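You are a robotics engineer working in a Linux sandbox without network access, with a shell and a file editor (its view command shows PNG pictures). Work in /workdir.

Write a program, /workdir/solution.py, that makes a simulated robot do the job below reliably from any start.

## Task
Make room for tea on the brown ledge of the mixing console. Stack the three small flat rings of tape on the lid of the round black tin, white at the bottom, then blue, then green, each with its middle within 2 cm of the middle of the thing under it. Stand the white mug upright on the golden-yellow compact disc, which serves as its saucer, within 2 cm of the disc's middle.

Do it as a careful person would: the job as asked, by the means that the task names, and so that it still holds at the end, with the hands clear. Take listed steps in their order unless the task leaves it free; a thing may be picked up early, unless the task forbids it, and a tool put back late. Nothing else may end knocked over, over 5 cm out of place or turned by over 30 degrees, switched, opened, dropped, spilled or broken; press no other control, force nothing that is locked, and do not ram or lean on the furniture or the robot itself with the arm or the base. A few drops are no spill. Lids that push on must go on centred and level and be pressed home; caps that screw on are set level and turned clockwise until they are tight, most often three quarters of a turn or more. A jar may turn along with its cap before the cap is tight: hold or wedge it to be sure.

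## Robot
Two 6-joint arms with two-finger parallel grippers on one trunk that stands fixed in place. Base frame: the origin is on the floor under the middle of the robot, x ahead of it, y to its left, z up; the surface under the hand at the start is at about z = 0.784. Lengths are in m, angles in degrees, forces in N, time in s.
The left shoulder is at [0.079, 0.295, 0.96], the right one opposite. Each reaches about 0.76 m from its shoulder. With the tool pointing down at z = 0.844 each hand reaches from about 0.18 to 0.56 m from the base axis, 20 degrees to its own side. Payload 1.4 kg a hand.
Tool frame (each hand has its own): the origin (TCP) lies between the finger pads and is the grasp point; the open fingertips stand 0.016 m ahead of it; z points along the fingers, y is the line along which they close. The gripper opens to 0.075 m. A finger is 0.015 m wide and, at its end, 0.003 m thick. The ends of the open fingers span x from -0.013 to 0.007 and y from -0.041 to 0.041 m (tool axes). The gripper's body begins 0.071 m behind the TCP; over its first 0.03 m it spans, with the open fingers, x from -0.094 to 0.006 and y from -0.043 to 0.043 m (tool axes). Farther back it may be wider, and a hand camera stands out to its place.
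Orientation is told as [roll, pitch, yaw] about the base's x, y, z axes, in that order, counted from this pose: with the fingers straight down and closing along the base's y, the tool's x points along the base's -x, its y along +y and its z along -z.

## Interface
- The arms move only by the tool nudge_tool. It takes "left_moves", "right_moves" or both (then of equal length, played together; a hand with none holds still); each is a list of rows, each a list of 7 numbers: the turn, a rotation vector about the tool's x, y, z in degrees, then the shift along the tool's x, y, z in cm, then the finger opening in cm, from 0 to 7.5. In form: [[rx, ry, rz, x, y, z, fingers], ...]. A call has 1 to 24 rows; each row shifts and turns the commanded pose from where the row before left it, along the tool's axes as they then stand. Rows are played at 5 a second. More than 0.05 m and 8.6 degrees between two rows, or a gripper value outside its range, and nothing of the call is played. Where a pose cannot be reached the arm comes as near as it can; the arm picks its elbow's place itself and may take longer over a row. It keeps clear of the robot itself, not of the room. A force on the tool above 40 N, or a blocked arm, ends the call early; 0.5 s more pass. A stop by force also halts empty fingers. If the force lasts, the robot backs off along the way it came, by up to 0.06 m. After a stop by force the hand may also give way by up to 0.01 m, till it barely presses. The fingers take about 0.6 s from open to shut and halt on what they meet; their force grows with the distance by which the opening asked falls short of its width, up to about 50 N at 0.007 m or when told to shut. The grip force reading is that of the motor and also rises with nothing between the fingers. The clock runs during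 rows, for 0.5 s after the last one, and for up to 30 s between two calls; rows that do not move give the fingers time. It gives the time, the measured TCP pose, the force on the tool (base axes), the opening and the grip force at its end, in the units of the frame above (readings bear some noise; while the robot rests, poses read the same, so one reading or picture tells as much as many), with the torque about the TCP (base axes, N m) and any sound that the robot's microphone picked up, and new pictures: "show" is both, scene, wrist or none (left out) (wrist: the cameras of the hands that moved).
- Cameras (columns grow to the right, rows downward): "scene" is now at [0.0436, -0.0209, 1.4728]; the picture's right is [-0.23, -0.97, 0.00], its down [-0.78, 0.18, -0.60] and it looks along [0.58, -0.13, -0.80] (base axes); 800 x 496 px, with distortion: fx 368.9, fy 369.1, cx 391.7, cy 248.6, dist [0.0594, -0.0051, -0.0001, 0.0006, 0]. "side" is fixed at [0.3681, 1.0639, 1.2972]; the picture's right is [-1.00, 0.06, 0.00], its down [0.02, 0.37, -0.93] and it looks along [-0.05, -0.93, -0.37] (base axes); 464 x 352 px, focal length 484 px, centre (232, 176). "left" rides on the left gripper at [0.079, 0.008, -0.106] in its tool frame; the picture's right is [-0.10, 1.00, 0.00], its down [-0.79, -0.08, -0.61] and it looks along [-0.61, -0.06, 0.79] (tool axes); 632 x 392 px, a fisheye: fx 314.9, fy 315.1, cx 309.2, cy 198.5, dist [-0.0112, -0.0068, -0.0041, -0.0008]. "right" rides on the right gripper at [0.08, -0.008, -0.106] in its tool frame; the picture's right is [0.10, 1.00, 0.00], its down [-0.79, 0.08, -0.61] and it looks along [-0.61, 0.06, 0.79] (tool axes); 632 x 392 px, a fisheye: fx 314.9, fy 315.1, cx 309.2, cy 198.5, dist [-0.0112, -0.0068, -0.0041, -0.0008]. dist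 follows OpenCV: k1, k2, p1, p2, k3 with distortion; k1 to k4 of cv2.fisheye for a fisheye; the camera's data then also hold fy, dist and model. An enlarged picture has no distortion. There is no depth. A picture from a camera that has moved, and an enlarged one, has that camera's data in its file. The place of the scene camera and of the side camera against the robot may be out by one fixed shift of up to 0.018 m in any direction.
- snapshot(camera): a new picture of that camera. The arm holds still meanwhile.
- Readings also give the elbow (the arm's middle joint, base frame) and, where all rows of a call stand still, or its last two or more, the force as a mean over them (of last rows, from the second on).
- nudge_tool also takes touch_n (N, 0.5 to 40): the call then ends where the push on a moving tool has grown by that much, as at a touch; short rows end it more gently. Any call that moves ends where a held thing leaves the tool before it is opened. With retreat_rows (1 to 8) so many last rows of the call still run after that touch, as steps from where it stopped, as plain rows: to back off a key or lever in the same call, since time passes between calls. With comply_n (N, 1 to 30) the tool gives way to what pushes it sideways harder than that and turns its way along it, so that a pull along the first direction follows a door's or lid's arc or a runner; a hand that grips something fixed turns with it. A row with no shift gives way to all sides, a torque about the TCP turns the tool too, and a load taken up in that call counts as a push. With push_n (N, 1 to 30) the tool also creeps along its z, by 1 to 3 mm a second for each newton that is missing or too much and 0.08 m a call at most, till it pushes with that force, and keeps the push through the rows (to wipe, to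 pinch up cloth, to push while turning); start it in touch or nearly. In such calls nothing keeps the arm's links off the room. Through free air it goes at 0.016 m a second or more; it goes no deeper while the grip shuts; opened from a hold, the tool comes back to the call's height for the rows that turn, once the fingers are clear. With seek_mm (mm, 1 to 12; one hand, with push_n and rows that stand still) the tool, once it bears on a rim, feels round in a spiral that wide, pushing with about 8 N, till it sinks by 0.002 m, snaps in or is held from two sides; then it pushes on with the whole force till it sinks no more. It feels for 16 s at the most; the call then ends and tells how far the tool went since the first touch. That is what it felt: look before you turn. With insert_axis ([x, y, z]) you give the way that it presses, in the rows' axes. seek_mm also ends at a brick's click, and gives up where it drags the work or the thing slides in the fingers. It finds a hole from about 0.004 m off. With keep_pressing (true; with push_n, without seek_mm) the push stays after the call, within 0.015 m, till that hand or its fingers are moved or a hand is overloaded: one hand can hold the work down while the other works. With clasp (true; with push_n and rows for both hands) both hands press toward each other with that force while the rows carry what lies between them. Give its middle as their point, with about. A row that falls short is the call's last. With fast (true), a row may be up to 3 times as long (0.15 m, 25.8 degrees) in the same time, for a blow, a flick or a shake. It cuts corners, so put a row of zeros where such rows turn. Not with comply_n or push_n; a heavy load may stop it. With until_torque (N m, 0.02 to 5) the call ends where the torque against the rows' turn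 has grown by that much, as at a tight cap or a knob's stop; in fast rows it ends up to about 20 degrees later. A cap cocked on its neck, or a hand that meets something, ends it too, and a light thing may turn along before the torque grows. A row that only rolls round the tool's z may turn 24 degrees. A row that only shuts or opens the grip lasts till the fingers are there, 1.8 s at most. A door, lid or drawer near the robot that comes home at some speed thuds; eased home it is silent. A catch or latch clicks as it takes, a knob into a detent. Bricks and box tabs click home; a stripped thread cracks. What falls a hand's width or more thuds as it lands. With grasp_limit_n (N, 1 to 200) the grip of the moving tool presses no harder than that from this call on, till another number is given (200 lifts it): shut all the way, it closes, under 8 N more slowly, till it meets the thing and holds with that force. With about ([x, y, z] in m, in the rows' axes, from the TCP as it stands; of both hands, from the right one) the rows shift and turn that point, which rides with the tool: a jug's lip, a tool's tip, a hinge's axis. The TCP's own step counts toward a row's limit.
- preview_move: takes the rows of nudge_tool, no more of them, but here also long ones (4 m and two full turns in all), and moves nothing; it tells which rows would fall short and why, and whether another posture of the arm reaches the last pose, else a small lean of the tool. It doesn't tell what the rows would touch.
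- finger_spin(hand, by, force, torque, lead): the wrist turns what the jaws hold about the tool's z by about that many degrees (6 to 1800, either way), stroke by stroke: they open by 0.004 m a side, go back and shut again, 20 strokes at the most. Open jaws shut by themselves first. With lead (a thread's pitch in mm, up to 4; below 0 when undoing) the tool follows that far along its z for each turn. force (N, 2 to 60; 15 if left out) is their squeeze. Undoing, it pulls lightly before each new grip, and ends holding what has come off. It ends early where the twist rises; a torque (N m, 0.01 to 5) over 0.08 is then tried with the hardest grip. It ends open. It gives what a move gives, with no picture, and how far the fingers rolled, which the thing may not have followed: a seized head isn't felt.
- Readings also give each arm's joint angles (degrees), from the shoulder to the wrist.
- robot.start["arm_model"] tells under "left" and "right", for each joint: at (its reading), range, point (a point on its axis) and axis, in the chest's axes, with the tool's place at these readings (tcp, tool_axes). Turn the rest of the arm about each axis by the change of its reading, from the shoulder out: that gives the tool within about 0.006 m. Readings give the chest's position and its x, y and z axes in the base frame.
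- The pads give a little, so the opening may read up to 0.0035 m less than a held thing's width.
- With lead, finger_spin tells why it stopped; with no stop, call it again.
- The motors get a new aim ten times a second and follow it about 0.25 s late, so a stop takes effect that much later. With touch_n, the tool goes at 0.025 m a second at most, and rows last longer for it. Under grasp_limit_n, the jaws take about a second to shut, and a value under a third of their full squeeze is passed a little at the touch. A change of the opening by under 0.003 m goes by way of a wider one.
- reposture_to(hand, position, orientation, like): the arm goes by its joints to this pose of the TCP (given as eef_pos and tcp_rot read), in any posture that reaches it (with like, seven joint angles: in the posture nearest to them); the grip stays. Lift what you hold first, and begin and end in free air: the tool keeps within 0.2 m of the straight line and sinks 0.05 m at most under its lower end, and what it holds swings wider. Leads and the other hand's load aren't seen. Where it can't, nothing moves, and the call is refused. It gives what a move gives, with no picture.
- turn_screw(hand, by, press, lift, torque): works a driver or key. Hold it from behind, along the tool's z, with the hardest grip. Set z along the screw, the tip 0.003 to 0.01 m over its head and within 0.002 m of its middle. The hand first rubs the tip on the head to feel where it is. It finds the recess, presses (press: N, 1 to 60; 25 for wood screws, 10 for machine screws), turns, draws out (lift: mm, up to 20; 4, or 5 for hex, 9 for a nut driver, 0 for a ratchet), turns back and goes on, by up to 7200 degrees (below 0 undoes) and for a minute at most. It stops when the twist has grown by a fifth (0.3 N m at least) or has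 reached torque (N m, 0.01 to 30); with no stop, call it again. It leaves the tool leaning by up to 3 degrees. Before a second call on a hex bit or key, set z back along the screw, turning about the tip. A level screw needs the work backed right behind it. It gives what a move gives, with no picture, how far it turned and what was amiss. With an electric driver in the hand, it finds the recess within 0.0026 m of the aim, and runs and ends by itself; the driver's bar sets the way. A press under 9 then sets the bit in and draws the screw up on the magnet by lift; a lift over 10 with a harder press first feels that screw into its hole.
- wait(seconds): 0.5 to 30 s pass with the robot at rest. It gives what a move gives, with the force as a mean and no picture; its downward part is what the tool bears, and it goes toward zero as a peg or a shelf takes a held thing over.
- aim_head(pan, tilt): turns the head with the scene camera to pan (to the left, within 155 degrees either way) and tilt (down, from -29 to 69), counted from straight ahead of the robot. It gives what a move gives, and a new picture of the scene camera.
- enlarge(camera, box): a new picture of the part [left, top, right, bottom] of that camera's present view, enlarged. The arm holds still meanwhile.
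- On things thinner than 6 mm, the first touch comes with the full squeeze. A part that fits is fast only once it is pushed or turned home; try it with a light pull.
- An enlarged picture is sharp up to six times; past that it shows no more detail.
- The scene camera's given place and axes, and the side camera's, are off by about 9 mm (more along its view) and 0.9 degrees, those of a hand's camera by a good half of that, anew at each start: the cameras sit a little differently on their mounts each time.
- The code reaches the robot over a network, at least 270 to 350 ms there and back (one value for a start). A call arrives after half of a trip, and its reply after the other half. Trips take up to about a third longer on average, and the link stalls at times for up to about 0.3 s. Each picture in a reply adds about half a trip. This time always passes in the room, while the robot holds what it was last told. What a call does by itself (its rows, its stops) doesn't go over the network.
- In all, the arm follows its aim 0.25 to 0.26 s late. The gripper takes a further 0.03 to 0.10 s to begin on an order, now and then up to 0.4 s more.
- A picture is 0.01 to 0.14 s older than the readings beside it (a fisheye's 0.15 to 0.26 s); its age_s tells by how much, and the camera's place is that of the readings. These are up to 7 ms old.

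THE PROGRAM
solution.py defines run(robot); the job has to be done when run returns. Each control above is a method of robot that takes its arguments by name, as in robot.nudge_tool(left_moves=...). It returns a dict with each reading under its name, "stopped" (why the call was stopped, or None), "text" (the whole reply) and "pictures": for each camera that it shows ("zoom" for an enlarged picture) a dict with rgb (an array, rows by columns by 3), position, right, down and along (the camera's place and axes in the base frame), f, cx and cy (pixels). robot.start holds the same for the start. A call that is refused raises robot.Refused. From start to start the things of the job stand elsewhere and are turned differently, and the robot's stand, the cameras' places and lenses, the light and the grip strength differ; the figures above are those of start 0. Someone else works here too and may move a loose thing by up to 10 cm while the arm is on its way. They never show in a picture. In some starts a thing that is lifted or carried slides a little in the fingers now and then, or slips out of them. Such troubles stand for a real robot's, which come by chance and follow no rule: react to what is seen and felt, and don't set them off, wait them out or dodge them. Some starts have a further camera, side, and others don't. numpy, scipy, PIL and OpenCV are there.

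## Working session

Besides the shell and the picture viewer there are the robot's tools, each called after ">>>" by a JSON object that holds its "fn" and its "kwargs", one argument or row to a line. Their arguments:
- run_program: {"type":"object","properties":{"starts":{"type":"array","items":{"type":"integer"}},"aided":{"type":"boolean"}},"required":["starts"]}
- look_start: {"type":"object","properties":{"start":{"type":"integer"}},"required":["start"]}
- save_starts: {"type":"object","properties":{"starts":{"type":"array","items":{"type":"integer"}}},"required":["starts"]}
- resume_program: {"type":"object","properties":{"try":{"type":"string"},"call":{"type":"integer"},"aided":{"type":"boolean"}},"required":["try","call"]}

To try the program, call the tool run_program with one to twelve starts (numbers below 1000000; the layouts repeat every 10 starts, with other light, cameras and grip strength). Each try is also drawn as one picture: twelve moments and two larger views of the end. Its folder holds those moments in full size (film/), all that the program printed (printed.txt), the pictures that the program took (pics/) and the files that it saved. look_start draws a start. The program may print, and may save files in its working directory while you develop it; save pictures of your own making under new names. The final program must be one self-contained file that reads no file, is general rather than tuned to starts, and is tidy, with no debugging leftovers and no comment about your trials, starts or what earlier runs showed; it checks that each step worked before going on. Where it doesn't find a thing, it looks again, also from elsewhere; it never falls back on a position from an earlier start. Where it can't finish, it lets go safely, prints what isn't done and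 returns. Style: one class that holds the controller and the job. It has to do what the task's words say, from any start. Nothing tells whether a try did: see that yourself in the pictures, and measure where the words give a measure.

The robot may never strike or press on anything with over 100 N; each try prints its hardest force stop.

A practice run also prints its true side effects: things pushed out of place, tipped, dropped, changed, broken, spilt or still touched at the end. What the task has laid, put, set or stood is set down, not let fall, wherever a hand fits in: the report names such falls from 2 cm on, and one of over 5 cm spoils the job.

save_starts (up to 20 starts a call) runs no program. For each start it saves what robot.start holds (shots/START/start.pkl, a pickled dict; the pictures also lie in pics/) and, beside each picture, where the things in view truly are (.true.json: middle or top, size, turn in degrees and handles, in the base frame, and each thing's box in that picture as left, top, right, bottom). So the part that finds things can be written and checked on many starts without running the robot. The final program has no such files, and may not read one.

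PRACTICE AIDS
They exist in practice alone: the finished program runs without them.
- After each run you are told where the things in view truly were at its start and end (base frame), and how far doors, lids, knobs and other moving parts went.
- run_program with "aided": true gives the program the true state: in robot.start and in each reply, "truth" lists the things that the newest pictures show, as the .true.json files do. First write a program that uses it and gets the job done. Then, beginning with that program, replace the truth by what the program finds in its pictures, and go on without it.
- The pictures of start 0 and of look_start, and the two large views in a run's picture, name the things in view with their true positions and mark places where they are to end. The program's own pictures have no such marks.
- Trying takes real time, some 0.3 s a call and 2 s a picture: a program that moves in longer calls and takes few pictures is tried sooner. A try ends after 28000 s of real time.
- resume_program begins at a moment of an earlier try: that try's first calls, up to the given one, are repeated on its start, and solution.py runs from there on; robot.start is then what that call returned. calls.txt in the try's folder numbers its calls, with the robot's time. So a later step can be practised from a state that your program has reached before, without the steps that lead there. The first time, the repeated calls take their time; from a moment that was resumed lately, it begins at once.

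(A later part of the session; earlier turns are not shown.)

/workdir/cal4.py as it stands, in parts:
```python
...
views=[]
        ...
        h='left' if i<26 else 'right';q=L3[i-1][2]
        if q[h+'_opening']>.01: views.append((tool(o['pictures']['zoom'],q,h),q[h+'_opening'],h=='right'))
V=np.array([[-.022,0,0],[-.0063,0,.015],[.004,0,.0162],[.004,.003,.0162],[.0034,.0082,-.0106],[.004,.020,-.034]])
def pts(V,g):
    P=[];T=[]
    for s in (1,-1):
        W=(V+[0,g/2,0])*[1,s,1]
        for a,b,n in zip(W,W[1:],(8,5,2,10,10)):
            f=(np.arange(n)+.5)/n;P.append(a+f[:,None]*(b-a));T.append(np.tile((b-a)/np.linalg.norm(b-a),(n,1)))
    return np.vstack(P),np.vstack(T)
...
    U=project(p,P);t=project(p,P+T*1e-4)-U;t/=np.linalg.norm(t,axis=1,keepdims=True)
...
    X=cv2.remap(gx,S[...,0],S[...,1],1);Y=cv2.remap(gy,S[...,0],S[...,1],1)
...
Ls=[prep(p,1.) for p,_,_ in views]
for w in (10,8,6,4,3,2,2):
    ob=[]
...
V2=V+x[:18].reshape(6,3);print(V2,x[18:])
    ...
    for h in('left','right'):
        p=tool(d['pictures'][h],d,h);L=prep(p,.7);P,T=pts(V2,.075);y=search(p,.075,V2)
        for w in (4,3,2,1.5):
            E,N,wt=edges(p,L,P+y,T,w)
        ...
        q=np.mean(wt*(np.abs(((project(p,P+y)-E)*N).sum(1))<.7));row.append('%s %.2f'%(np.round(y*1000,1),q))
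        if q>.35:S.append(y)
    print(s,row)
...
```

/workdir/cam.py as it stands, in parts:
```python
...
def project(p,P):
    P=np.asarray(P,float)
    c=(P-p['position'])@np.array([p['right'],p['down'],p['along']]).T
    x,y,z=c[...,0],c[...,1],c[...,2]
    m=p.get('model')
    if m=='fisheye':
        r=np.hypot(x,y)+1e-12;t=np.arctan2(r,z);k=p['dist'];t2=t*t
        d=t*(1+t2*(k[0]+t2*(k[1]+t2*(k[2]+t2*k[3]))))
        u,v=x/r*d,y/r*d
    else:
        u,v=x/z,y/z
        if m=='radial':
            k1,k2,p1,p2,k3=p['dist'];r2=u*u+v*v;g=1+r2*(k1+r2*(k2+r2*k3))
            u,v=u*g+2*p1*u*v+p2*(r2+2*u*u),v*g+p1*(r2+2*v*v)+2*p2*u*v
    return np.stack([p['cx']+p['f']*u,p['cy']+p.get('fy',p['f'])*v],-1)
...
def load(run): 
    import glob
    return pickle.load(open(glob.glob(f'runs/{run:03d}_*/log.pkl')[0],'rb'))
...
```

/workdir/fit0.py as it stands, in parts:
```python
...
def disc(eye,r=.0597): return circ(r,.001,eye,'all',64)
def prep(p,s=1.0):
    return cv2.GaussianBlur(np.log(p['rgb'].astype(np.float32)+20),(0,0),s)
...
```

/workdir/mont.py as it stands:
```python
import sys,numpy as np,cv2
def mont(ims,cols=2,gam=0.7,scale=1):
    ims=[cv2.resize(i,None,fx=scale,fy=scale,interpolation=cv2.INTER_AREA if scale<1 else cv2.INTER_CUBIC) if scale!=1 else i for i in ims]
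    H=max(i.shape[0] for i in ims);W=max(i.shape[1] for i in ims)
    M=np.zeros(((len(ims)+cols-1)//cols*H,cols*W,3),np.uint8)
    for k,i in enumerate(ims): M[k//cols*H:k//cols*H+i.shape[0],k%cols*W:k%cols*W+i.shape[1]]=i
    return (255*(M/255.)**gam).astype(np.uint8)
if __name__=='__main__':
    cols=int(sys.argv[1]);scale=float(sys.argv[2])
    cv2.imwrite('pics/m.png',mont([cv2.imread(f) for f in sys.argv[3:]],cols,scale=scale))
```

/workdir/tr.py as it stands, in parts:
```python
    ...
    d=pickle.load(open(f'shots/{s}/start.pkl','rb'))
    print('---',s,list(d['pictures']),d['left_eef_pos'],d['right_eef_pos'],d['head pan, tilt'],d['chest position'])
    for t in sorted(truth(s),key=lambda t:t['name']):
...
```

View /workdir/pics/m.png

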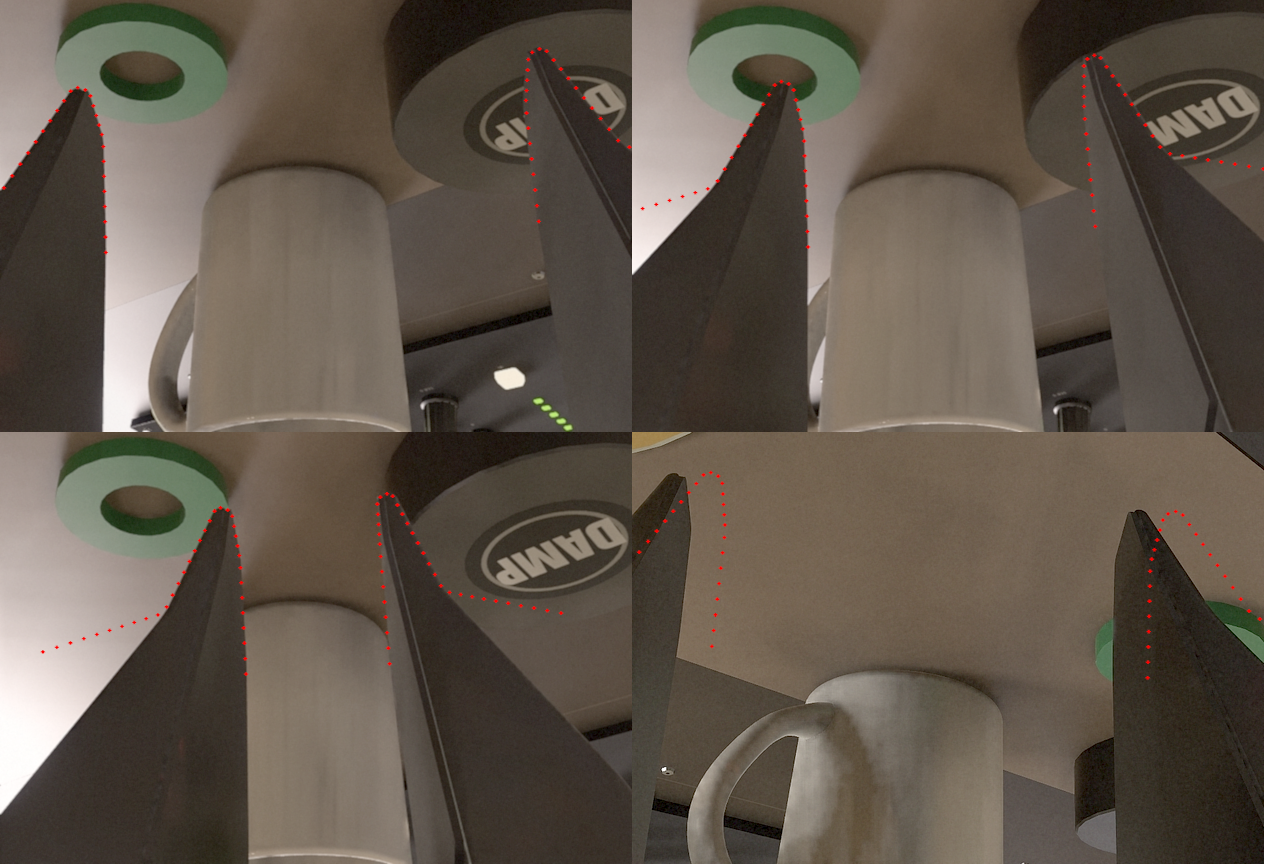

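```bash
cd /workdir; python3 - <<'E'
s=open('cal4.py').read()
s=s.replace("[.003,.008,-.004],[.004,.022,-.025]])","[.0034,.0082,-.0106],[.004,.020,-.034]])")
s=s.replace("x=np.r_[np.zeros(18),0,-.0015,0,0,0,0]","""def search(p,g,V):
    P,T=pts(V,g);mm=p['f']/140
    Ls=prep(p,.6*mm);gx=cv2.Sobel(Ls,-1,1,0)/8*.6*mm;gy=cv2.Sobel(Ls,-1,0,1)/8*.6*mm
    U=project(p,P);t=project(p,P+T*1e-4)-U;t/=np.linalg.norm(t,axis=1,keepdims=True)
    a=np.arange(-.012,.0121,.001);d=np.array([[i,j,k] for i in a for j in a for k in np.arange(-.018,.0181,.003)])@np.array([p['right'],p['down'],p['along']])
    S=project(p,d[:,None]+P).astype('f')
    X=cv2.remap(gx,S[...,0],S[...,1],1);Y=cv2.remap(gy,S[...,0],S[...,1],1)
    n=np.linalg.norm(-X*t[None,:,1:]+Y*t[None,:,:1],axis=2);a=np.linalg.norm(X*t[None,:,:1]+Y*t[None,:,1:],axis=2)
    s=((n-a)/(n+a+.05)).mean(1);return d[s.argmax()]
x=np.r_[np.zeros(18),0,-.0015,0,search(*views[3][:2],V)]""")
s=s.replace("y=np.zeros(3)","y=search(p,.075,V2)").replace("(8,8,6,5,4,3,2,1.5)","(4,3,2,1.5)").replace("(14,10,8,6,4,3,2,2)","(10,8,6,4,3,2,2)")
s=s.replace("S.append(y)","S.append(y)")
open('cal4.py','w').write(s)
E
python3 cal4.py
```

```text
[[-0.0206 -0.     -0.0014]
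 [-0.006  -0.0001  0.0144]
 [ 0.0042  0.      0.0148]
 [ 0.0052  0.0024  0.0149]
 [ 0.0041  0.0077 -0.0107]
 [ 0.0008  0.0198 -0.0339]] [ 0.     -0.0013 -0.      0.0001 -0.0063  0.0014]
0 ['[ 1.7 -1.6  8.6] 0.59', '[-0.9  0.5  3.8] 0.65']
1 ['[ 0.6 -0.8 -2.3] 0.71', '[-2.   6.5  1.3] 0.65']
2 ['[3.2 2.5 5.2] 0.72', '[-1.3 -0.3  2.9] 0.71']
3 ['[ 4.9  6.2 -4.3] 0.49', '[1.7 1.7 1. ] 0.72']
4 ['[-2.4 -3.3  3.9] 0.69', '[-3.  -6.4  1. ] 0.74']
5 ['[-4.6 -3.9 -2.2] 0.67', '[4.2 3.3 0.2] 0.58']
6 ['[ 2.6 -3.5 -1.1] 0.60', '[-11.7   2.9  12.2] 0.75']
7 ['[-0.7 -2.1  1.3] 0.63', '[ 1.2 -1.3  3. ] 0.73']
8 ['[8.8 1.6 0.1] 0.66', '[-3.7  3.5 10.6] 0.67']
9 ['[15.5 -0.4 -8.7] 0.72', '[ 3.6  1.6 -5.8] 0.80']
10 ['[ 0.2 -1.7  0.5] 0.62', '[ 0.4 -6.2  0.3] 0.67']
11 ['[-5.4  3.4  0.9] 0.66', '[ 0.9 -0.2 -0.9] 0.58']
12 ['[ 1.   2.1 -4.9] 0.53', '[ 2.1 -6.1  3.1] 0.70']
13 ['[-1.  -4.7 -2.6] 0.55', '[ 5.  -1.3  2.8] 0.67']
14 ['[ 6.2 -1.3  1.4] 0.62', '[-5.5 -1.1  3.9] 0.69']
15 ['[ 0.8 -0.2 -7. ] 0.71', '[ 0.6 -2.  -3.8] 0.64']
16 ['[ 2.6 -0.7 -3.6] 0.51', '[-1.1 -3.9 -4.4] 0.62']
17 ['[ 1.8 -5.8 -3.7] 0.56', '[ 1.  -0.2 -0.3] 0.73']
18 ['[-4.8 -1.   5.9] 0.72', '[ 2.8  0.5 -5.9] 0.62']
19 ['[13.1 -8.7 -7.1] 0.63', '[-2.5  4.   0.5] 0.56']
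[ 0.0009 -0.0007  0.0001] [ 0.0008 -0.0007  0.0004] [0.0048 0.0034 0.0046] 40
```

View /workdir/pics/m.png

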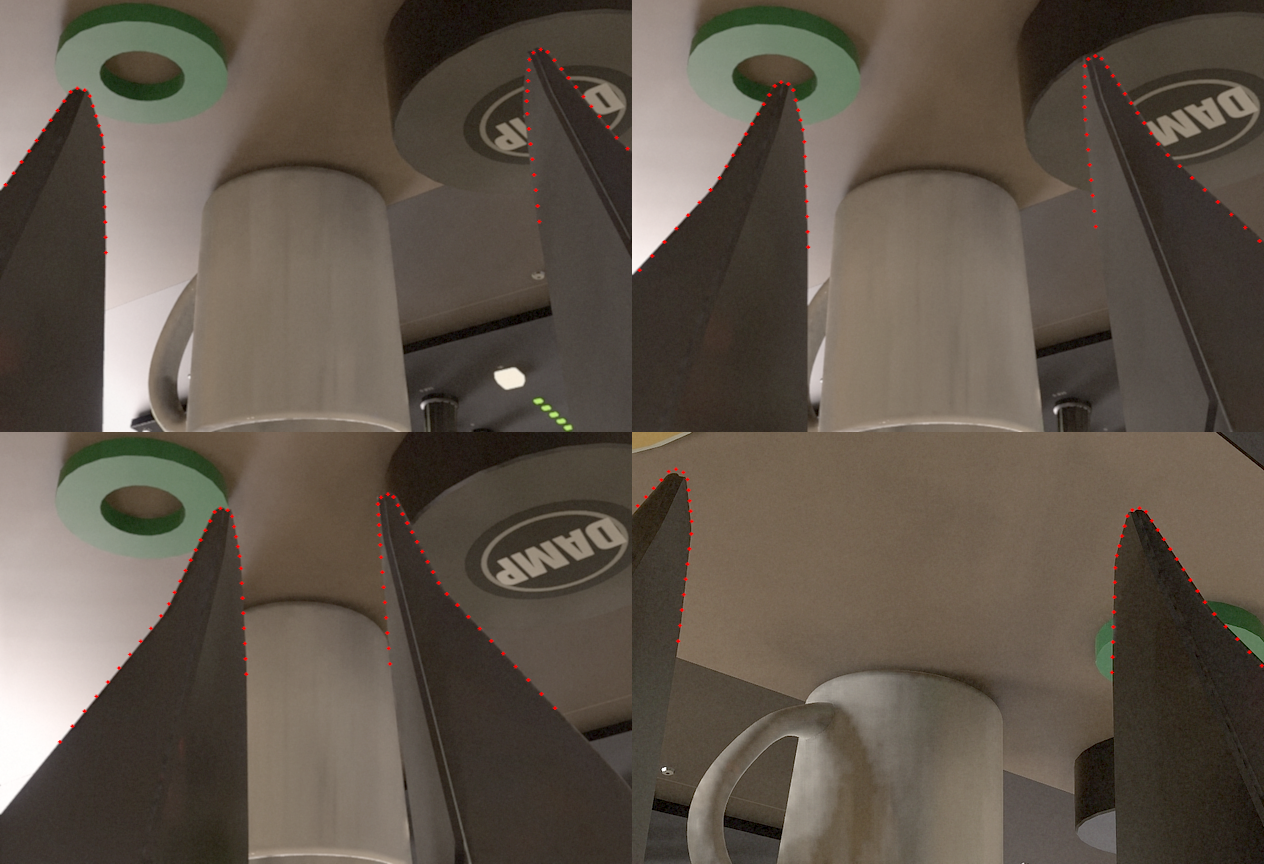

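```bash
cd /workdir; cat > main.py <<'E'
"""Stack three tape rings on a tin, then stand a mug on a compact disc.

The head camera surveys the ledge before and after every step. Each grasp and
each setting down is guided by the hand's own camera, which fits the known
outline of the thing to the picture and so measures both where the thing is and
how the hand truly leans. Lengths are in metres, in the robot's base frame.
"""
from types import SimpleNamespace

import cv2
import numpy as np
from scipy.ndimage import maximum_filter
from scipy.spatial.transform import Rotation

UP = np.array([0.0, 0.0, 1.0])

# The things of the job. A thing's place is the middle of its foot.
RINGS = ("white", "blue", "green")
RING_R, RING_HOLE_R, RING_H = 0.0258, 0.0128, 0.007
RADIUS = dict.fromkeys(RINGS, RING_R) | {"tin": 0.0468, "disc": 0.0597, "mug": 0.039}
HEIGHT = dict.fromkeys(RINGS, RING_H) | {"tin": 0.030, "disc": 0.001, "mug": 0.095}
MUG_WALL = 0.004
MUG_HANDLE = np.array([(0.050, 0.079), (0.060, 0.078), (0.068, 0.072), (0.072, 0.062),
                       (0.070, 0.050), (0.063, 0.040), (0.053, 0.031)])  # radius, height
MUG_OFFSET = 0.008  # axis off the disc's middle, so that mug and handle as a whole are centred too
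PINCH_DEPTH = 0.026

# The console, seen from the middle of its ledge: x, y, half sizes, turn, bottom, top.
LEDGE_Z = 0.786
LEDGE_HALF = np.array([0.100, 0.2885])
FURNITURE = (
    (-0.140, 0.000, 0.035, 0.600, 0, -0.1, 0.006),    # armrest
    (0.000, 0.600, 0.100, 0.290, 0, -0.1, 0.008),     # keys and trackpad
    (0.000, -0.320, 0.300, 0.025, 0, -0.1, 0.025),    # side cheek
    (0.185, 0.278, 0.055, 0.035, 0, -0.1, 0.060),     # volume controller
    (0.430, 0.000, 0.200, 0.600, 0, -0.1, 0.070),     # equaliser
    (0.125, -0.350, 0.180, 0.125, 42, 0.140, 0.195),  # laptop on its stand
)

# The robot. Hand measures are in the tool frame, y counted from a finger's inner face.
SHOULDER = {"left": np.array([0.06, 0.30, 0.96]), "right": np.array([0.06, -0.30, 0.96])}
UPPER_ARM, FOREARM, WRIST_LINK = 0.264, 0.252, 0.074
WRIST = np.array([-0.044, 0.0, -0.1664])
TIP = np.array([0.0055, 0.0, 0.0152])  # the fingers' lowest corner when the hand leans forward
FINGER_OUTLINE = np.array([(-0.020, 0, -0.001), (-0.0055, 0, 0.0148), (0.005, 0, 0.0152),
                           (0.0058, 0.0024, 0.0152), (0.0049, 0.0077, -0.0103),
                           (0.0016, 0.0198, -0.0335)])
FINGER_SECTIONS = ((0.0152, -0.006, 0.0025), (0.002, -0.018, 0.0055), (-0.010, -0.033, 0.008),
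                   (-0.022, -0.050, 0.015), (-0.034, -0.070, 0.023), (-0.043, -0.094, 0.032),
                   (-0.060, -0.094, 0.032))  # z, front x, thickness
HAND_BOXES = (((-0.094, -0.05, -0.085), (0.006, 0.05, -0.060)),    # rail
              ((-0.094, -0.03, -0.140), (-0.014, 0.03, -0.085)),   # motor
              ((-0.150, -0.04, -0.200), (-0.014, 0.04, -0.130)),   # wrist
              ((-0.014, -0.01, -0.130), (0.070, 0.01, -0.115)),    # camera stalk
              ((0.066, -0.02, -0.135), (0.100, 0.02, -0.100)))     # camera
OPEN = {"ring": 0.068, "mug": 0.044}
RELEASE = {"ring": 0.064, "mug": 0.030}
HELD_WIDTH = {"ring": (0.045, 0.055), "mug": (0.0015, 0.016)}
GRIP_N = {"ring": 25, "mug": 60}


def turn(vector):
    """Rotation matrix of a rotation vector in radians."""
    return Rotation.from_rotvec(vector).as_matrix()


def turn_of(matrix):
    return Rotation.from_matrix(matrix).as_rotvec()


def orientation(roll, pitch, yaw):
    """The tool's axes for roll, pitch and yaw in degrees, as the robot counts them."""
    base = Rotation.from_euler("xyz", [roll, pitch, yaw], degrees=True).as_matrix()
    return base @ np.diag([-1.0, 1.0, -1.0])


def heading(degrees):
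    return np.array([np.cos(np.radians(degrees)), np.sin(np.radians(degrees)), 0.0])


def bearing(vector):
    return np.degrees(np.arctan2(vector[1], vector[0]))


def flat_distance(a, b):
    return float(np.hypot(*(a - b)[:2]))


def circle(radius, height, count):
    """Points of a level circle about the z axis, and their tangents."""
    angle = np.linspace(0, 2 * np.pi, count, endpoint=False)
    cos, sin, zero = np.cos(angle), np.sin(angle), np.zeros(count)
    return np.c_[radius * cos, radius * sin, zero + height], np.c_[-sin, cos, zero]


def polyline(corners, counts):
    """Points along a chain of lines, and their tangents."""
    corners = np.asarray(corners, float)
    points, tangents = [], []
    for a, b, count in zip(corners, corners[1:], counts):
        points.append(a + np.outer((np.arange(count) + 0.5) / count, b - a))
        tangents.append(np.tile((b - a) / np.linalg.norm(b - a), (count, 1)))
    return np.vstack(points), np.vstack(tangents)


def joined(parts):
    return tuple(np.vstack(column) for column in zip(*parts))


def kind_of(name):
    return "ring" if name in RINGS else name


class TeaLedge:
    """The controller and the job. A step that goes wrong raises RuntimeError and is tried anew."""

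    def __init__(self, robot):
        self.robot = robot
        self.readings = dict(robot.start)
        self.hands = {side: self.new_hand(side) for side in SHOULDER}
        self.ledge = None       # the ledge's middle and turn
        self.places = {}        # where the things were last surveyed
        self.handle = 0.0       # bearing of the mug's handle
        self.stack = []         # the rings on the tin, from the bottom up

    # ------------------------------------------------------------------ moving

    def new_hand(self, side):
        hand = SimpleNamespace(side=side, opening=0.075, holding=None, parked=False,
                               level=np.eye(3), mount=None)
        hand.aim_pos, hand.aim_rot = self.read_pose(hand)
        return hand

    def read_pose(self, hand):
        return (np.array(self.readings[f"{hand.side}_eef_pos"]),
                orientation(*self.readings[f"{hand.side}_tcp_rot"]))

    def pose(self, hand):
        """The fingertips' place and the tool's axes, with the lean that the camera measured."""
        pos, rot = self.read_pose(hand)
        rot = hand.level @ rot
        return pos + rot @ TIP, rot

    def play(self, hand, rows, **options):
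        reply = self.robot.nudge_tool(**{f"{hand.side}_moves": rows}, **options)
        self.readings.update(reply)
        return reply["stopped"]

    def move(self, hand, tip, rot, step=0.03, touch_n=None):
        """Take the fingertips straight to a pose. Tells whether they stopped at a touch."""
        hand.parked = False
        start_pos, start_rot = hand.aim_pos, hand.aim_rot
        shift = tip - rot @ TIP - start_pos
        swing = turn_of(start_rot.T @ hand.level.T @ rot)
        length = max(np.linalg.norm(shift) / step, np.linalg.norm(swing) / np.radians(5.5))
        if touch_n:
            count = int(np.clip(np.ceil(length), 1, 24))
            marks = np.linspace(0, 1, count + 1)
        else:
            count = int(np.ceil(length)) + 2
            marks = np.linspace(0, 1, count + 1)
            marks -= 0.4 * np.sin(2 * np.pi * marks) / (2 * np.pi)
        rows = [[*np.degrees(swing * (b - a)),
                 *((start_rot @ turn(swing * a)).T @ shift * (b - a) * 100), hand.opening * 100]
                for a, b in zip(marks, marks[1:])]
        options = {"touch_n": touch_n} if touch_n else {}
        stopped = None
        for first in range(0, count, 24):
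            stopped = stopped or self.play(hand, np.array(rows[first:first + 24]).tolist(), **options)
        pos, read_rot = self.read_pose(hand)
        done = np.clip((pos - start_pos) @ shift / (shift @ shift + 1e-12), 0, 1) if stopped else 1
        hand.aim_pos, hand.aim_rot = start_pos + done * shift, start_rot @ turn(swing * done)
        astray = np.linalg.norm(pos - hand.aim_pos) > 0.03
        if astray:
            hand.aim_pos, hand.aim_rot = pos, read_rot
        self.check_hold(hand)
        if astray or (stopped and not touch_n):
            raise RuntimeError(f"the {hand.side} hand did not get there: {stopped or 'it fell short'}")
        return bool(stopped)

    def set_fingers(self, hand, opening, **options):
        hand.opening = opening
        self.play(hand, [[0, 0, 0, 0, 0, 0, opening * 100]] * 3, **options)

    def check_hold(self, hand):
        if hand.holding:
            low, high = HELD_WIDTH[kind_of(hand.holding)]
            if not low <= self.readings[f"{hand.side}_opening"] <= high:
                name, hand.holding = hand.holding, None
                raise RuntimeError(f"the {self.label(name)} is not in the fingers")

    def lower(self, hand, tip, rot, touch):
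        """Come down on a point, steering out the arm's drift; with touch, till something bears."""
        bias = np.zeros(3)
        for height in (0.016, 0.008) if touch else (0.030, 0.015, 0.0):
            goal = tip + height * UP
            if self.pose(hand)[0][2] > goal[2] + 0.003:
                self.move(hand, goal + bias, rot, step=0.008)
                bias += np.clip(goal - self.pose(hand)[0], -0.008, 0.008)
        if not touch:
            if self.pose(hand)[0][2] > tip[2] + 0.008:
                raise RuntimeError("something is under the fingers")
            return
        last = np.inf
        for _ in range(4):
            touched = self.move(hand, tip + bias - 0.012 * UP, rot, step=0.002, touch_n=3)
            height = self.pose(hand)[0][2] - tip[2]
            if not touched or height < 0.002 or height > last - 0.001:
                return
            last = height

    def rise(self, hand, height):
        tip, rot = self.pose(hand)
        if tip[2] < height:
            self.move(hand, np.r_[tip[:2], height], hand.level @ hand.aim_rot, step=0.015)

    def gate(self, hand, point):
        """A high pose near the robot, on the way between the park and a point."""
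        yaw = bearing(point - SHOULDER[hand.side])
        yaw = max(yaw, 15) if hand.side == "right" else yaw
        return SHOULDER[hand.side] + 0.24 * heading(yaw) + 0.06 * UP, orientation(0, -15, yaw)

    def park(self, hand):
        """Draw the hand back and aside, out of the head camera's view."""
        if hand.parked:
            return
        tip, rot = self.pose(hand)
        if tip[2] < LEDGE_Z + 0.13:
            back = tip - rot[:, 2] * (LEDGE_Z + 0.14 - tip[2]) / -rot[2, 2]
            self.move(hand, back, hand.level @ hand.aim_rot)
        hand.level = np.eye(3)
        hand.opening = OPEN["ring"]
        if tip[2] < 1.0 and (hand.side == "right" or tip[2] < 0.93):
            self.move(hand, *self.gate(hand, tip))
        yaw = 42 if hand.side == "left" else -42
        self.move(hand, SHOULDER[hand.side] + 0.20 * heading(yaw) + 0.06 * UP, orientation(0, -10, yaw))
        hand.parked = True

    # ---------------------------------------------------------------- pictures

    @staticmethod
    def new_view(picture):
        return SimpleNamespace(
            pos=np.array(picture["position"]), model=picture.get("model"), dist=picture.get("dist"),
            axes=np.array([picture["right"], picture["down"], picture["along"]]),
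            focal=np.array([picture["f"], picture.get("fy", picture["f"])]),
            centre=np.array([picture["cx"], picture["cy"]]),
            image=np.log(picture["rgb"].astype(np.float32) + 15),
            free=np.ones(picture["rgb"].shape[:2], np.uint8), tensors={})

    def picture(self, camera, box=None):
        if box is None:
            return self.new_view(self.robot.snapshot(camera=camera)["pictures"][camera])
        reply = self.robot.enlarge(camera=camera, box=[int(edge) for edge in box])
        return self.new_view(reply["pictures"]["zoom"])

    def hand_view(self, hand, box=None):
        """A picture of the hand's camera, placed by the fingers it shows, with those masked."""
        view = self.picture(hand.side, box)
        pos, rot = self.read_pose(hand)
        view.pos, view.axes = rot.T @ (view.pos - pos), view.axes @ rot
        opening = self.readings[f"{hand.side}_opening"]
        if hand.mount is None:
            hand.mount = self.find_mount(view, opening)
        shift, swing = hand.mount
        view.pos, view.axes = swing.T @ (view.pos - shift), view.axes @ swing
        for part in self.hand_parts(opening)[:-len(HAND_BOXES) + 1]:
            self.hide(view, part)
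        rot = hand.level @ rot
        view.pos, view.axes = pos + rot @ view.pos, view.axes @ rot.T
        return view

    def find_mount(self, view, opening):
        """Where the fingers truly are for this camera: a shift and a turn in the tool frame."""
        outline = joined(polyline((FINGER_OUTLINE + [0, opening / 2, 0]) * [1, side, 1], (8, 5, 2, 10, 10))
                         for side in (1, -1))
        across, along = np.arange(-0.016, 0.0161, 0.001), np.arange(-0.021, 0.0211, 0.003)
        shifts = np.stack(np.meshgrid(across, across, along), -1).reshape(-1, 3) @ view.axes
        scores = self.edge_scores(view, shifts[:, None] + outline[0], outline[1], 0.0006).mean(1)
        fit = self.refine(view, lambda eye: outline, shifts[scores.argmax()], 0.02, (0.01, 0.01, 0.01), 0.0015)
        if fit.quality < 0.3:
            raise RuntimeError("the fingers are not to be made out in the hand's camera")
        return fit.pos, fit.rot

    @staticmethod
    def project(view, points):
        x, y, z = np.moveaxis((points - view.pos) @ view.axes.T, -1, 0)
        if view.model == "fisheye":
            radius = np.hypot(x, y) + 1e-12
            angle = np.arctan2(radius, z)
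            scale = angle * np.polyval([*view.dist[::-1], 1], np.minimum(angle, 1.3) ** 2) / radius
        else:
            scale = 1 / np.maximum(z, 1e-3)
            if view.model == "radial":
                square = np.minimum((x * x + y * y) * scale ** 2, 4)
                scale = scale * np.polyval([view.dist[4], view.dist[1], view.dist[0], 1], square)
        return np.stack([x * scale, y * scale], -1) * view.focal + view.centre

    def hide(self, view, points):
        """Leave the picture of a convex body out of all later fits."""
        hull = cv2.convexHull(np.clip(self.project(view, points), -4000, 4000).astype(np.int32))
        cv2.fillConvexPoly(view.free, hull, 0)
        cv2.polylines(view.free, [hull], True, 0, int(view.focal[0] / 110) + 2)

    def hide_thing(self, view, name, pos, rot=np.eye(3)):
        rims = [circle(RADIUS[name], height, 24)[0] for height in (0, HEIGHT[name])]
        self.hide(view, pos + np.vstack(rims) @ rot.T)

    @staticmethod
    def lookup(view, image, pixels):
        """An image's values at pixels, and which of those are in plain view."""
        rows, columns = view.free.shape
        u, v = np.rint(pixels[..., 0]).astype(int), np.rint(pixels[..., 1]).astype(int)
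        inside = (u > 1) & (u < columns - 2) & (v > 1) & (v < rows - 2)
        u, v = u * inside, v * inside
        return image[v, u], inside & (view.free[v, u] > 0)

    @staticmethod
    def pixels_per_metre(view, points):
        return view.focal[0] / np.linalg.norm(points.reshape(-1, 3).mean(0) - view.pos)

    def directions(self, view, points, tangents):
        pixels = self.project(view, points)
        along = self.project(view, points + 1e-4 * tangents) - pixels
        return pixels, along / (np.linalg.norm(along, axis=-1, keepdims=True) + 1e-12)

    def edge_scores(self, view, points, tangents, blur):
        """For each outline point, how clearly an edge runs along it: up to 1, and 0 where hidden."""
        sigma = round(max(0.8, blur * self.pixels_per_metre(view, points)), 1)
        if sigma not in view.tensors:
            smooth = cv2.GaussianBlur(view.image, (0, 0), sigma)
            gx, gy = (cv2.Sobel(smooth, -1, *order, scale=sigma / 8) for order in ((1, 0), (0, 1)))
            view.tensors[sigma] = np.dstack([(a * b).sum(2) for a, b in ((gx, gx), (gx, gy), (gy, gy))])
        pixels, along = self.directions(view, points, tangents)
        tensor, seen = self.lookup(view, view.tensors[sigma], pixels)
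        (xx, xy, yy), (tx, ty) = np.moveaxis(tensor, -1, 0), np.moveaxis(along, -1, 0)
        lengthwise = np.sqrt(np.abs(tx * tx * xx + 2 * tx * ty * xy + ty * ty * yy))
        crosswise = np.sqrt(np.abs(xx + yy - lengthwise ** 2))
        return seen * (crosswise - lengthwise) / (crosswise + lengthwise + 0.04)

    def nearest_edges(self, view, smooth, points, tangents, reach):
        """The edges beside outline points: their pixels, their normals and how clear they are."""
        pixels, along = self.directions(view, points, tangents)
        normals = np.c_[-along[:, 1], along[:, 0]]
        offsets = np.arange(-np.ceil(reach) - 1, np.ceil(reach) + 1.01, 0.5)
        lines = pixels[:, None] + offsets[:, None] * normals[:, None]
        profile = sum(cv2.remap(smooth, (lines + aside * along[:, None]).astype(np.float32), None,
                                cv2.INTER_LINEAR, borderMode=cv2.BORDER_REPLICATE)
                      for aside in (-1.5, 0, 1.5)) / 3
        slope = np.linalg.norm(profile[:, 2:] - profile[:, :-2], axis=2)
        before, here, after = slope[:, :-2], slope[:, 1:-1], slope[:, 2:]
        usable = (here >= after) & (here > before) & self.lookup(view, view.free, lines[:, 2:-2])[1]
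        merit = usable * here / (here + 0.06) * np.exp(-0.5 * (offsets[2:-2] / reach) ** 2)
        best = np.arange(len(points)), merit.argmax(1)
        bend = before[best] - 2 * here[best] + after[best] - 1e-9
        offset = offsets[2:-2][best[1]] + 0.25 * np.clip((before[best] - after[best]) / bend, -1, 1)
        weight = here[best] / (here[best] + 0.04) * usable[best] * self.lookup(view, view.free, pixels)[1]
        return pixels + offset[:, None] * normals, normals, weight

    def refine(self, view, outline, start, shift_sigma, turn_sigma, reach):
        """Fit an outline's pose to the edges near it, held loosely to where it started."""
        scale = self.pixels_per_metre(view, start)
        smooth = cv2.GaussianBlur(view.image, (0, 0), max(0.7, 0.0002 * scale))
        prior = np.diag(1 / np.r_[np.ones(3) * shift_sigma, turn_sigma])
        noise = max(0.4, 0.0003 * scale)
        pos, rot = start.copy(), np.eye(3)
        for narrowing in (1, 1, 0.7, 0.7, 0.5, 0.5, 0.3, 0.3, 0.2):
            width = max(1.2, reach * narrowing * scale)
            points, tangents = (part @ rot.T for part in outline(rot.T @ (view.pos - pos)))
            edges, normals, weight = self.nearest_edges(view, smooth, pos + points, tangents, width)
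            for _ in range(3):
                pixels = self.project(view, pos + points)
                nudges = [*np.eye(3), *(np.cross(axis, points) for axis in np.eye(3))]
                jacobian = np.column_stack([((self.project(view, pos + points + 1e-5 * nudge) - pixels)
                                             * normals).sum(1) / 1e-5 for nudge in nudges])
                miss = ((edges - pixels) * normals).sum(1)
                trust = weight / noise / np.sqrt(1 + (2.5 * miss / width) ** 2) * 0.5
                change = np.linalg.lstsq(np.vstack([trust[:, None] * jacobian, prior]),
                                         np.r_[trust * miss, -prior @ np.r_[pos - start, turn_of(rot)]],
                                         rcond=None)[0]
                pos, rot, points = pos + change[:3], turn(change[3:]) @ rot, points @ turn(change[3:]).T
        points, tangents = (part @ rot.T for part in outline(rot.T @ (view.pos - pos)))
        seen = self.lookup(view, view.free, self.project(view, pos + points))[1]
        quality = self.edge_scores(view, pos + points, tangents, 0.0004).sum() / max(seen.sum(), 1)
        return SimpleNamespace(pos=pos, rot=rot, quality=quality, seen=seen.mean())

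    # ---------------------------------------------------------- finding things

    @staticmethod
    def outline(name, eye, count=48):
        """The edges of a thing that show from an eye, given from the middle of its foot."""
        radius, height = RADIUS[name], HEIGHT[name]
        parts = [circle(radius, height, count)]
        if name != "disc":
            foot, tangents = circle(radius - 0.0005 * (name == "mug"), 0.003 * (name == "mug"), count)
            near = foot[:, :2] @ eye[:2] > radius ** 2
            parts.append((foot[near], tangents[near]))
        if name in RINGS:
            floor, tangents = circle(RING_HOLE_R, 0, count // 2)
            through = np.hypot(*(floor + (eye - floor) * height / eye[2])[:, :2].T) < RING_HOLE_R - 0.0015
            parts += [circle(RING_HOLE_R, height, count // 2), (floor[through], tangents[through])]
        elif name == "disc":
            parts.append(circle(0.018, height, count // 4))
        else:
            spread = np.degrees(np.arccos(min(1.0, radius / np.hypot(*eye[:2]))))
            for side in (spread, -spread):
                edge = radius * heading(bearing(eye) + side)
                parts.append(polyline([edge + 0.1 * height * UP, edge + 0.9 * height * UP],
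                                      [int(count * height * 3) + 1]))
            if name == "mug":
                parts.append(circle(radius - MUG_WALL, height, count // 2))
        return joined(parts)

    def colours(self, view, name, fit):
        """The logarithm of a thing's colour, and of the colour beside it."""
        radius, height = RADIUS[name], HEIGHT[name]
        eye = fit.rot.T @ (view.pos - fit.pos)
        rim = circle(radius, 0, 32)[0]
        near = rim @ eye > 0
        if name in ("tin", "mug"):
            own = np.vstack([rim[rim @ eye > 0.4 * radius * np.hypot(*eye[:2])] + share * height * UP
                             for share in (0.3, 0.5, 0.7)])
        else:
            own = rim * 0.75 + height * UP
        beside = rim * (1 + 0.008 / radius) + np.outer(~near, height * UP)
        smooth = cv2.blur(view.image, (3, 3))
        medians = []
        for points in (own, beside[near] if name == "tin" else beside):
            values, seen = self.lookup(view, smooth, self.project(view, fit.pos + points @ fit.rot.T))
            medians.append(np.median(values[seen], 0) if seen.any() else np.full(3, np.nan))
        return medians

    def looks_like(self, view, name, fit):
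        own, beside = self.colours(view, name, fit)
        red, green, blue = own - beside
        is_green = own[1] - max(own[0], own[2]) > 0.06 and green - red > 0.15
        is_blue = own[2] - own[0] > 0.15 and own[2] > own[1] and blue - red > 0.4
        return {"green": is_green, "blue": is_blue,
                "white": green > -0.15 and blue - red > -0.2 and not is_green and not is_blue,
                "mug": green > -0.5 and blue - red > -0.25, "tin": red < -0.2,
                "disc": own[1] - own[2] > 0.2 and green - blue > 0.1}[name]

    def candidates(self, view, name, middle, half, heights):
        """The places within a rectangle where a thing's outline matches the picture best."""
        step = 0.002 if name in RINGS else 0.003
        xs, ys = (np.arange(-size, size + step / 2, step) for size in np.ones(2) * half)
        grid = middle + np.stack(np.meshgrid(xs, ys, heights, indexing="ij"), -1)
        eye = view.pos - middle
        points, tangents = self.outline(name, np.array([max(np.hypot(*eye[:2]), 0.07), 0, eye[2]]), 20)
        scores = []
        for places in np.array_split(grid.reshape(-1, 3), 1 + grid.size // 12000):
            toward = np.arctan2(*(view.pos - places)[:, 1::-1].T)
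            facing = Rotation.from_euler("z", toward).as_matrix().transpose(0, 2, 1)
            scores.append(self.edge_scores(view, places[:, None] + points @ facing, tangents @ facing,
                                           0.65 * step).mean(1))
        scores = np.concatenate(scores).reshape(grid.shape[:3])
        peaks = (scores == maximum_filter(scores, (5, 5, 1))) & (scores > 0.1)
        return grid[peaks][np.argsort(-scores[peaks])]

    def find(self, view, name, middle, half, heights=(0.0,), lean=0.08, tries=5, starts=None):
        """The pose of a thing near a place, or None where the picture does not show it there."""
        if starts is None:
            starts = self.candidates(view, name, middle, half, heights)
        best = None
        for start in starts[:tries]:
            fit = self.refine(view, lambda eye: self.outline(name, eye), start, 0.012,
                              (lean, lean, 1e-4), 0.003)
            if (fit.seen > 0.3 and fit.quality > (best.quality if best else 0.25)
                    and self.looks_like(view, name, fit)):
                best = fit
        return best

    def find_ledge(self, view):
        corners = np.array([(-1, -1, 0), (1, -1, 0), (1, 1, 0), (-1, 1, 0), (-1, -1, 0)]) * [*LEDGE_HALF, 0]
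        points, tangents = polyline(corners, (20, 30, 20, 30))
        grid = np.stack(np.meshgrid(np.arange(0.3, 0.6, 0.004), np.arange(-0.22, 0.22, 0.004), [LEDGE_Z]), -1)
        grid = grid.reshape(-1, 3)
        redness = cv2.blur(2 * view.image[..., 0] - view.image[..., 2], (7, 7))
        outward = np.cross(tangents, UP) * 0.012
        best_score, best = 0.15, None
        for yaw in np.radians(np.arange(-8, 8.1, 2)):
            rot = turn(yaw * UP)
            outlines = grid[:, None] + points @ rot.T
            inner, outer = (self.lookup(view, redness, self.project(view, outlines + side * outward @ rot.T))[0]
                            for side in (-1, 1))
            scores = (self.edge_scores(view, outlines, tangents @ rot.T, 0.004)
                      + np.clip(inner - outer, -0.3, 0.3)).mean(1)
            if scores.max() > best_score:
                best_score, best = scores.max(), SimpleNamespace(pos=grid[scores.argmax()], rot=rot)
        return best

    def find_handle(self, view, pos):
        """The bearing at which the mug's handle stands out lightest from what lies beside it."""
        bearings = np.arange(-180, 180, 5)
        points = np.array([pos + np.outer(MUG_HANDLE[:, 0], heading(b)) + np.outer(MUG_HANDLE[:, 1], UP)
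                           for b in bearings])
        light, seen = self.lookup(view, cv2.blur(view.image[..., 2], (3, 3)), self.project(view, points))
        beside = np.maximum(np.roll(light, 5, 0), np.roll(light, -5, 0))
        return float(bearings[(np.clip(light - beside, -0.5, 0.8) * seen).sum(1).argmax()])

    @staticmethod
    def at_height(view, pos, height):
        """A place slid along its line of sight to a known height."""
        return view.pos + (pos - view.pos) * (height - view.pos[2]) / (pos[2] - view.pos[2])

    def scan(self, view, found):
        """Add the things that a picture shows, tall ones first, to those found so far."""
        middle, half = self.ledge.pos, LEDGE_HALF + [0.06, 0.05]
        ring_starts = None
        for name in ("mug", "tin", "disc", *RINGS):
            if name in found:
                continue
            if name in RINGS and ring_starts is None:
                ring_starts = self.candidates(view, name, middle, half, (0.0,))
            fit = self.find(view, name, middle, half, lean=0.03, tries=8,
                            starts=ring_starts if name in RINGS else None)
            if fit:
                found[name] = self.at_height(view, fit.pos, LEDGE_Z)
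                if name == "mug":
                    self.hide_thing(view, name, fit.pos, fit.rot)
                    self.handle = self.find_handle(view, fit.pos)
        if "tin" not in found:
            return
        lid = found["tin"] + HEIGHT["tin"] * UP
        for name in RINGS:
            if name in found and flat_distance(self.at_height(view, found[name], lid[2]), lid) > RADIUS["tin"]:
                continue
            below = self.stack.index(name) if name in self.stack else len(self.stack)
            seat = lid + below * RING_H * UP
            fit = self.find(view, name, seat, 0.044, lean=0.05)
            if fit:
                found[name] = self.at_height(view, fit.pos, seat[2])

    def views(self):
        """Pictures of the ledge, from ever more places for as long as more are asked for."""
        for pan, tilt in ((0, 60), (-14, 54), (14, 64)):
            if np.abs(np.subtract(self.readings["head pan, tilt"], (pan, tilt))).max() > 1 or not self.head_view:
                reply = self.robot.aim_head(pan=pan, tilt=tilt)
                self.readings.update(reply)
                self.head_view = self.new_view(reply["pictures"]["scene"])
            self.ledge = self.ledge or self.find_ledge(self.head_view)
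            if self.ledge:
                yield self.picture("scene", self.ledge_box(self.head_view))

    head_view = None

    def ledge_box(self, view):
        corners = [(x, y, z) for x in (-0.17, 0.19) for y in (-0.35, 0.35) for z in (0, 0.03)]
        pixels = self.project(view, self.ledge.pos + np.array(corners) @ self.ledge.rot.T)
        return [*np.maximum(pixels.min(0), 0), *np.minimum(pixels.max(0), view.free.shape[::-1])]

    def survey(self):
        """Clear the view, then find every thing and what is stacked on the tin."""
        for hand in self.hands.values():
            self.park(hand)
        found = {}
        for view in self.views():
            self.scan(view, found)
            on_tin = [name for name in RINGS if name in found and found[name][2] > LEDGE_Z + 0.02]
            stack = [name for name in self.stack if name in on_tin or name not in found]
            stack += [name for name in on_tin if name not in stack]
            missing = [name for name in RADIUS if name not in found and name not in stack[:-1]]
            if not missing:
                self.places, self.stack = found, stack
                return
        self.places = {}
        raise RuntimeError("not found: " + (", ".join(map(self.label, missing)) if self.ledge else "the ledge"))

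    def sight(self, hand, name, near, half, lean=0.08, hidden=None):
        """Measure a thing with the hand's camera, and from it how the hand truly leans."""
        view = self.hand_view(hand, (150, 0, 470, 320) if name in ("mug", "disc") else (180, 0, 440, 260))
        if hidden:
            hidden(view)
        fit = self.find(view, name, near, half, (-0.01, 0.0, 0.01) if half > 0.02 else (0.0,), lean)
        if fit is None:
            return None
        tcp = self.read_pose(hand)[0]
        hand.level = fit.rot.T @ hand.level
        return tcp + fit.rot.T @ (fit.pos - tcp)

    # ---------------------------------------------------------------- planning

    @staticmethod
    def hand_parts(opening):
        """The hand as convex bodies, each given by points on its edges, in the tool frame."""
        parts = []
        for side in (1, -1):
            sections = [np.array([(x, side * (opening / 2 + y), z) for x in np.linspace(front, 0.0058, 5)
                                  for y in (0, thick)]) for z, front, thick in FINGER_SECTIONS]
            parts += [np.vstack(pair) for pair in zip(sections, sections[1:])]
        for low, high in HAND_BOXES:
            axes = [np.linspace(a, b, count) for a, b, count in zip(low, high, (5, 4, 2))]
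            parts.append(np.stack(np.meshgrid(*axes), -1).reshape(-1, 3))
        return parts

    def obstacles(self, without):
        """Upright rounded boxes: middle, half sizes, rounding, bearing, bottom, top."""
        yaw = bearing(self.ledge.rot[:, 0])
        boxes = [(self.ledge.pos + self.ledge.rot @ [x, y, 0], (dx, dy), 0, yaw + angle,
                  LEDGE_Z + bottom, LEDGE_Z + top) for x, y, dx, dy, angle, bottom, top in FURNITURE]
        for name, pos in self.places.items():
            if name not in without and name != "disc":
                boxes.append((pos, (0, 0), RADIUS[name], 0, 0, pos[2] + HEIGHT[name]))
        if "mug" not in without:
            boxes.append((self.places["mug"] + 0.055 * heading(self.handle), (0.016, 0), 0.007,
                          self.handle, LEDGE_Z + 0.02, LEDGE_Z + 0.085))
        return boxes

    @staticmethod
    def gaps(points, obstacles):
        """How near a cloud of points comes to each obstacle."""
        gaps = []
        for middle, half, rounding, yaw, bottom, top in obstacles:
            outside = np.abs((points - middle) @ np.array([heading(yaw), heading(yaw + 90)]).T) - half
            across = np.hypot(*np.maximum(outside, 0).T) + np.minimum(outside.max(1), 0) - rounding
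            outside = np.c_[across, np.maximum(bottom - points[:, 2], points[:, 2] - top)]
            gaps.append((np.hypot(*np.maximum(outside, 0).T) + np.minimum(outside.max(1), 0)).min())
        return np.array(gaps)

    @staticmethod
    def reach_margin(hand, tip, rot):
        """How far the arm is from full stretch at a pose; below zero where a joint forbids it."""
        wrist = tip + rot @ (WRIST - TIP) - SHOULDER[hand.side]
        outward = heading(bearing(wrist))
        pitch = np.arctan2(rot[2, 2], rot[:, 2] @ outward)
        run = wrist @ outward - 0.02 - WRIST_LINK * np.cos(pitch)
        lift = wrist[2] - WRIST_LINK * np.sin(pitch)
        span = np.hypot(run, lift)
        bend = np.arccos(np.clip((FOREARM ** 2 + span ** 2 - UPPER_ARM ** 2) / (2 * FOREARM * span), -1, 1))
        if np.degrees(np.arctan2(lift, run) - bend - pitch) > 98:
            return -1.0
        return UPPER_ARM + FOREARM - span

    @staticmethod
    def grip_offset(name, yaw, tilt, side):
        """From a thing's foot to the fingertips that hold it."""
        if name in RINGS:
            return -0.004 * heading(yaw)
        return (side * (RADIUS["mug"] - MUG_WALL / 2) * heading(yaw + 90)
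                - (0.016 - 0.00055 * tilt) * heading(yaw) + (HEIGHT["mug"] - PINCH_DEPTH) * UP)

    @staticmethod
    def outlook(name, foot, yaw):
        """From where the fingertips' camera first looks at a thing, above everything on the ledge."""
        height, back = (0.15, 0.075) if name == "mug" else (0.125, 0.075)
        return np.r_[foot[:2], LEDGE_Z + height] - back * heading(yaw)

    def stance(self, hand, name, foot, tilt, side, obstacles, opening):
        """The best yaw for holding a thing at a place with a given tilt, and its cost."""
        cloud = np.vstack(self.hand_parts(opening)) - TIP
        natural = bearing(foot - SHOULDER[hand.side])
        best = (np.inf, natural)
        for yaw in natural + np.arange(-60, 61, 10):
            rot = orientation(0, -tilt, yaw)
            tip = foot + self.grip_offset(name, yaw, tilt, side)
            tips = (tip, tip + 0.045 * UP, self.outlook(name, foot, yaw))
            margin = min(self.reach_margin(hand, place, rot) for place in tips)
            if margin < 0.008:
                continue
            gaps = self.gaps(np.vstack([place + cloud @ rot.T for place in tips]), obstacles)
            cost = ((np.maximum(0.02 - gaps, 0) / 0.007) ** 2).sum() + 100 * (gaps.min() < 0)
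            cost += (max(0.035 - margin, 0) / 0.015) ** 2 + ((yaw - natural) / 30) ** 2
            if name == "mug" and foot is self.places["mug"]:
                cost += 50 * (heading(self.handle) @ heading(yaw + 90 * side) > 0.3)
            best = min(best, (cost, yaw))
        return best

    def plan(self, name, goal):
        """The hand, tilt and yaws for taking a thing to a place, or None where no hand can."""
        obstacles = self.obstacles([name])
        kind = kind_of(name)
        options = []
        for hand in self.hands.values():
            for tilt in (20, 25, 30, 35, 40, 45):
                for side in (1, -1) if name == "mug" else (0,):
                    pick_cost, pick_yaw = self.stance(hand, name, self.places[name], tilt, side,
                                                      obstacles, OPEN[kind])
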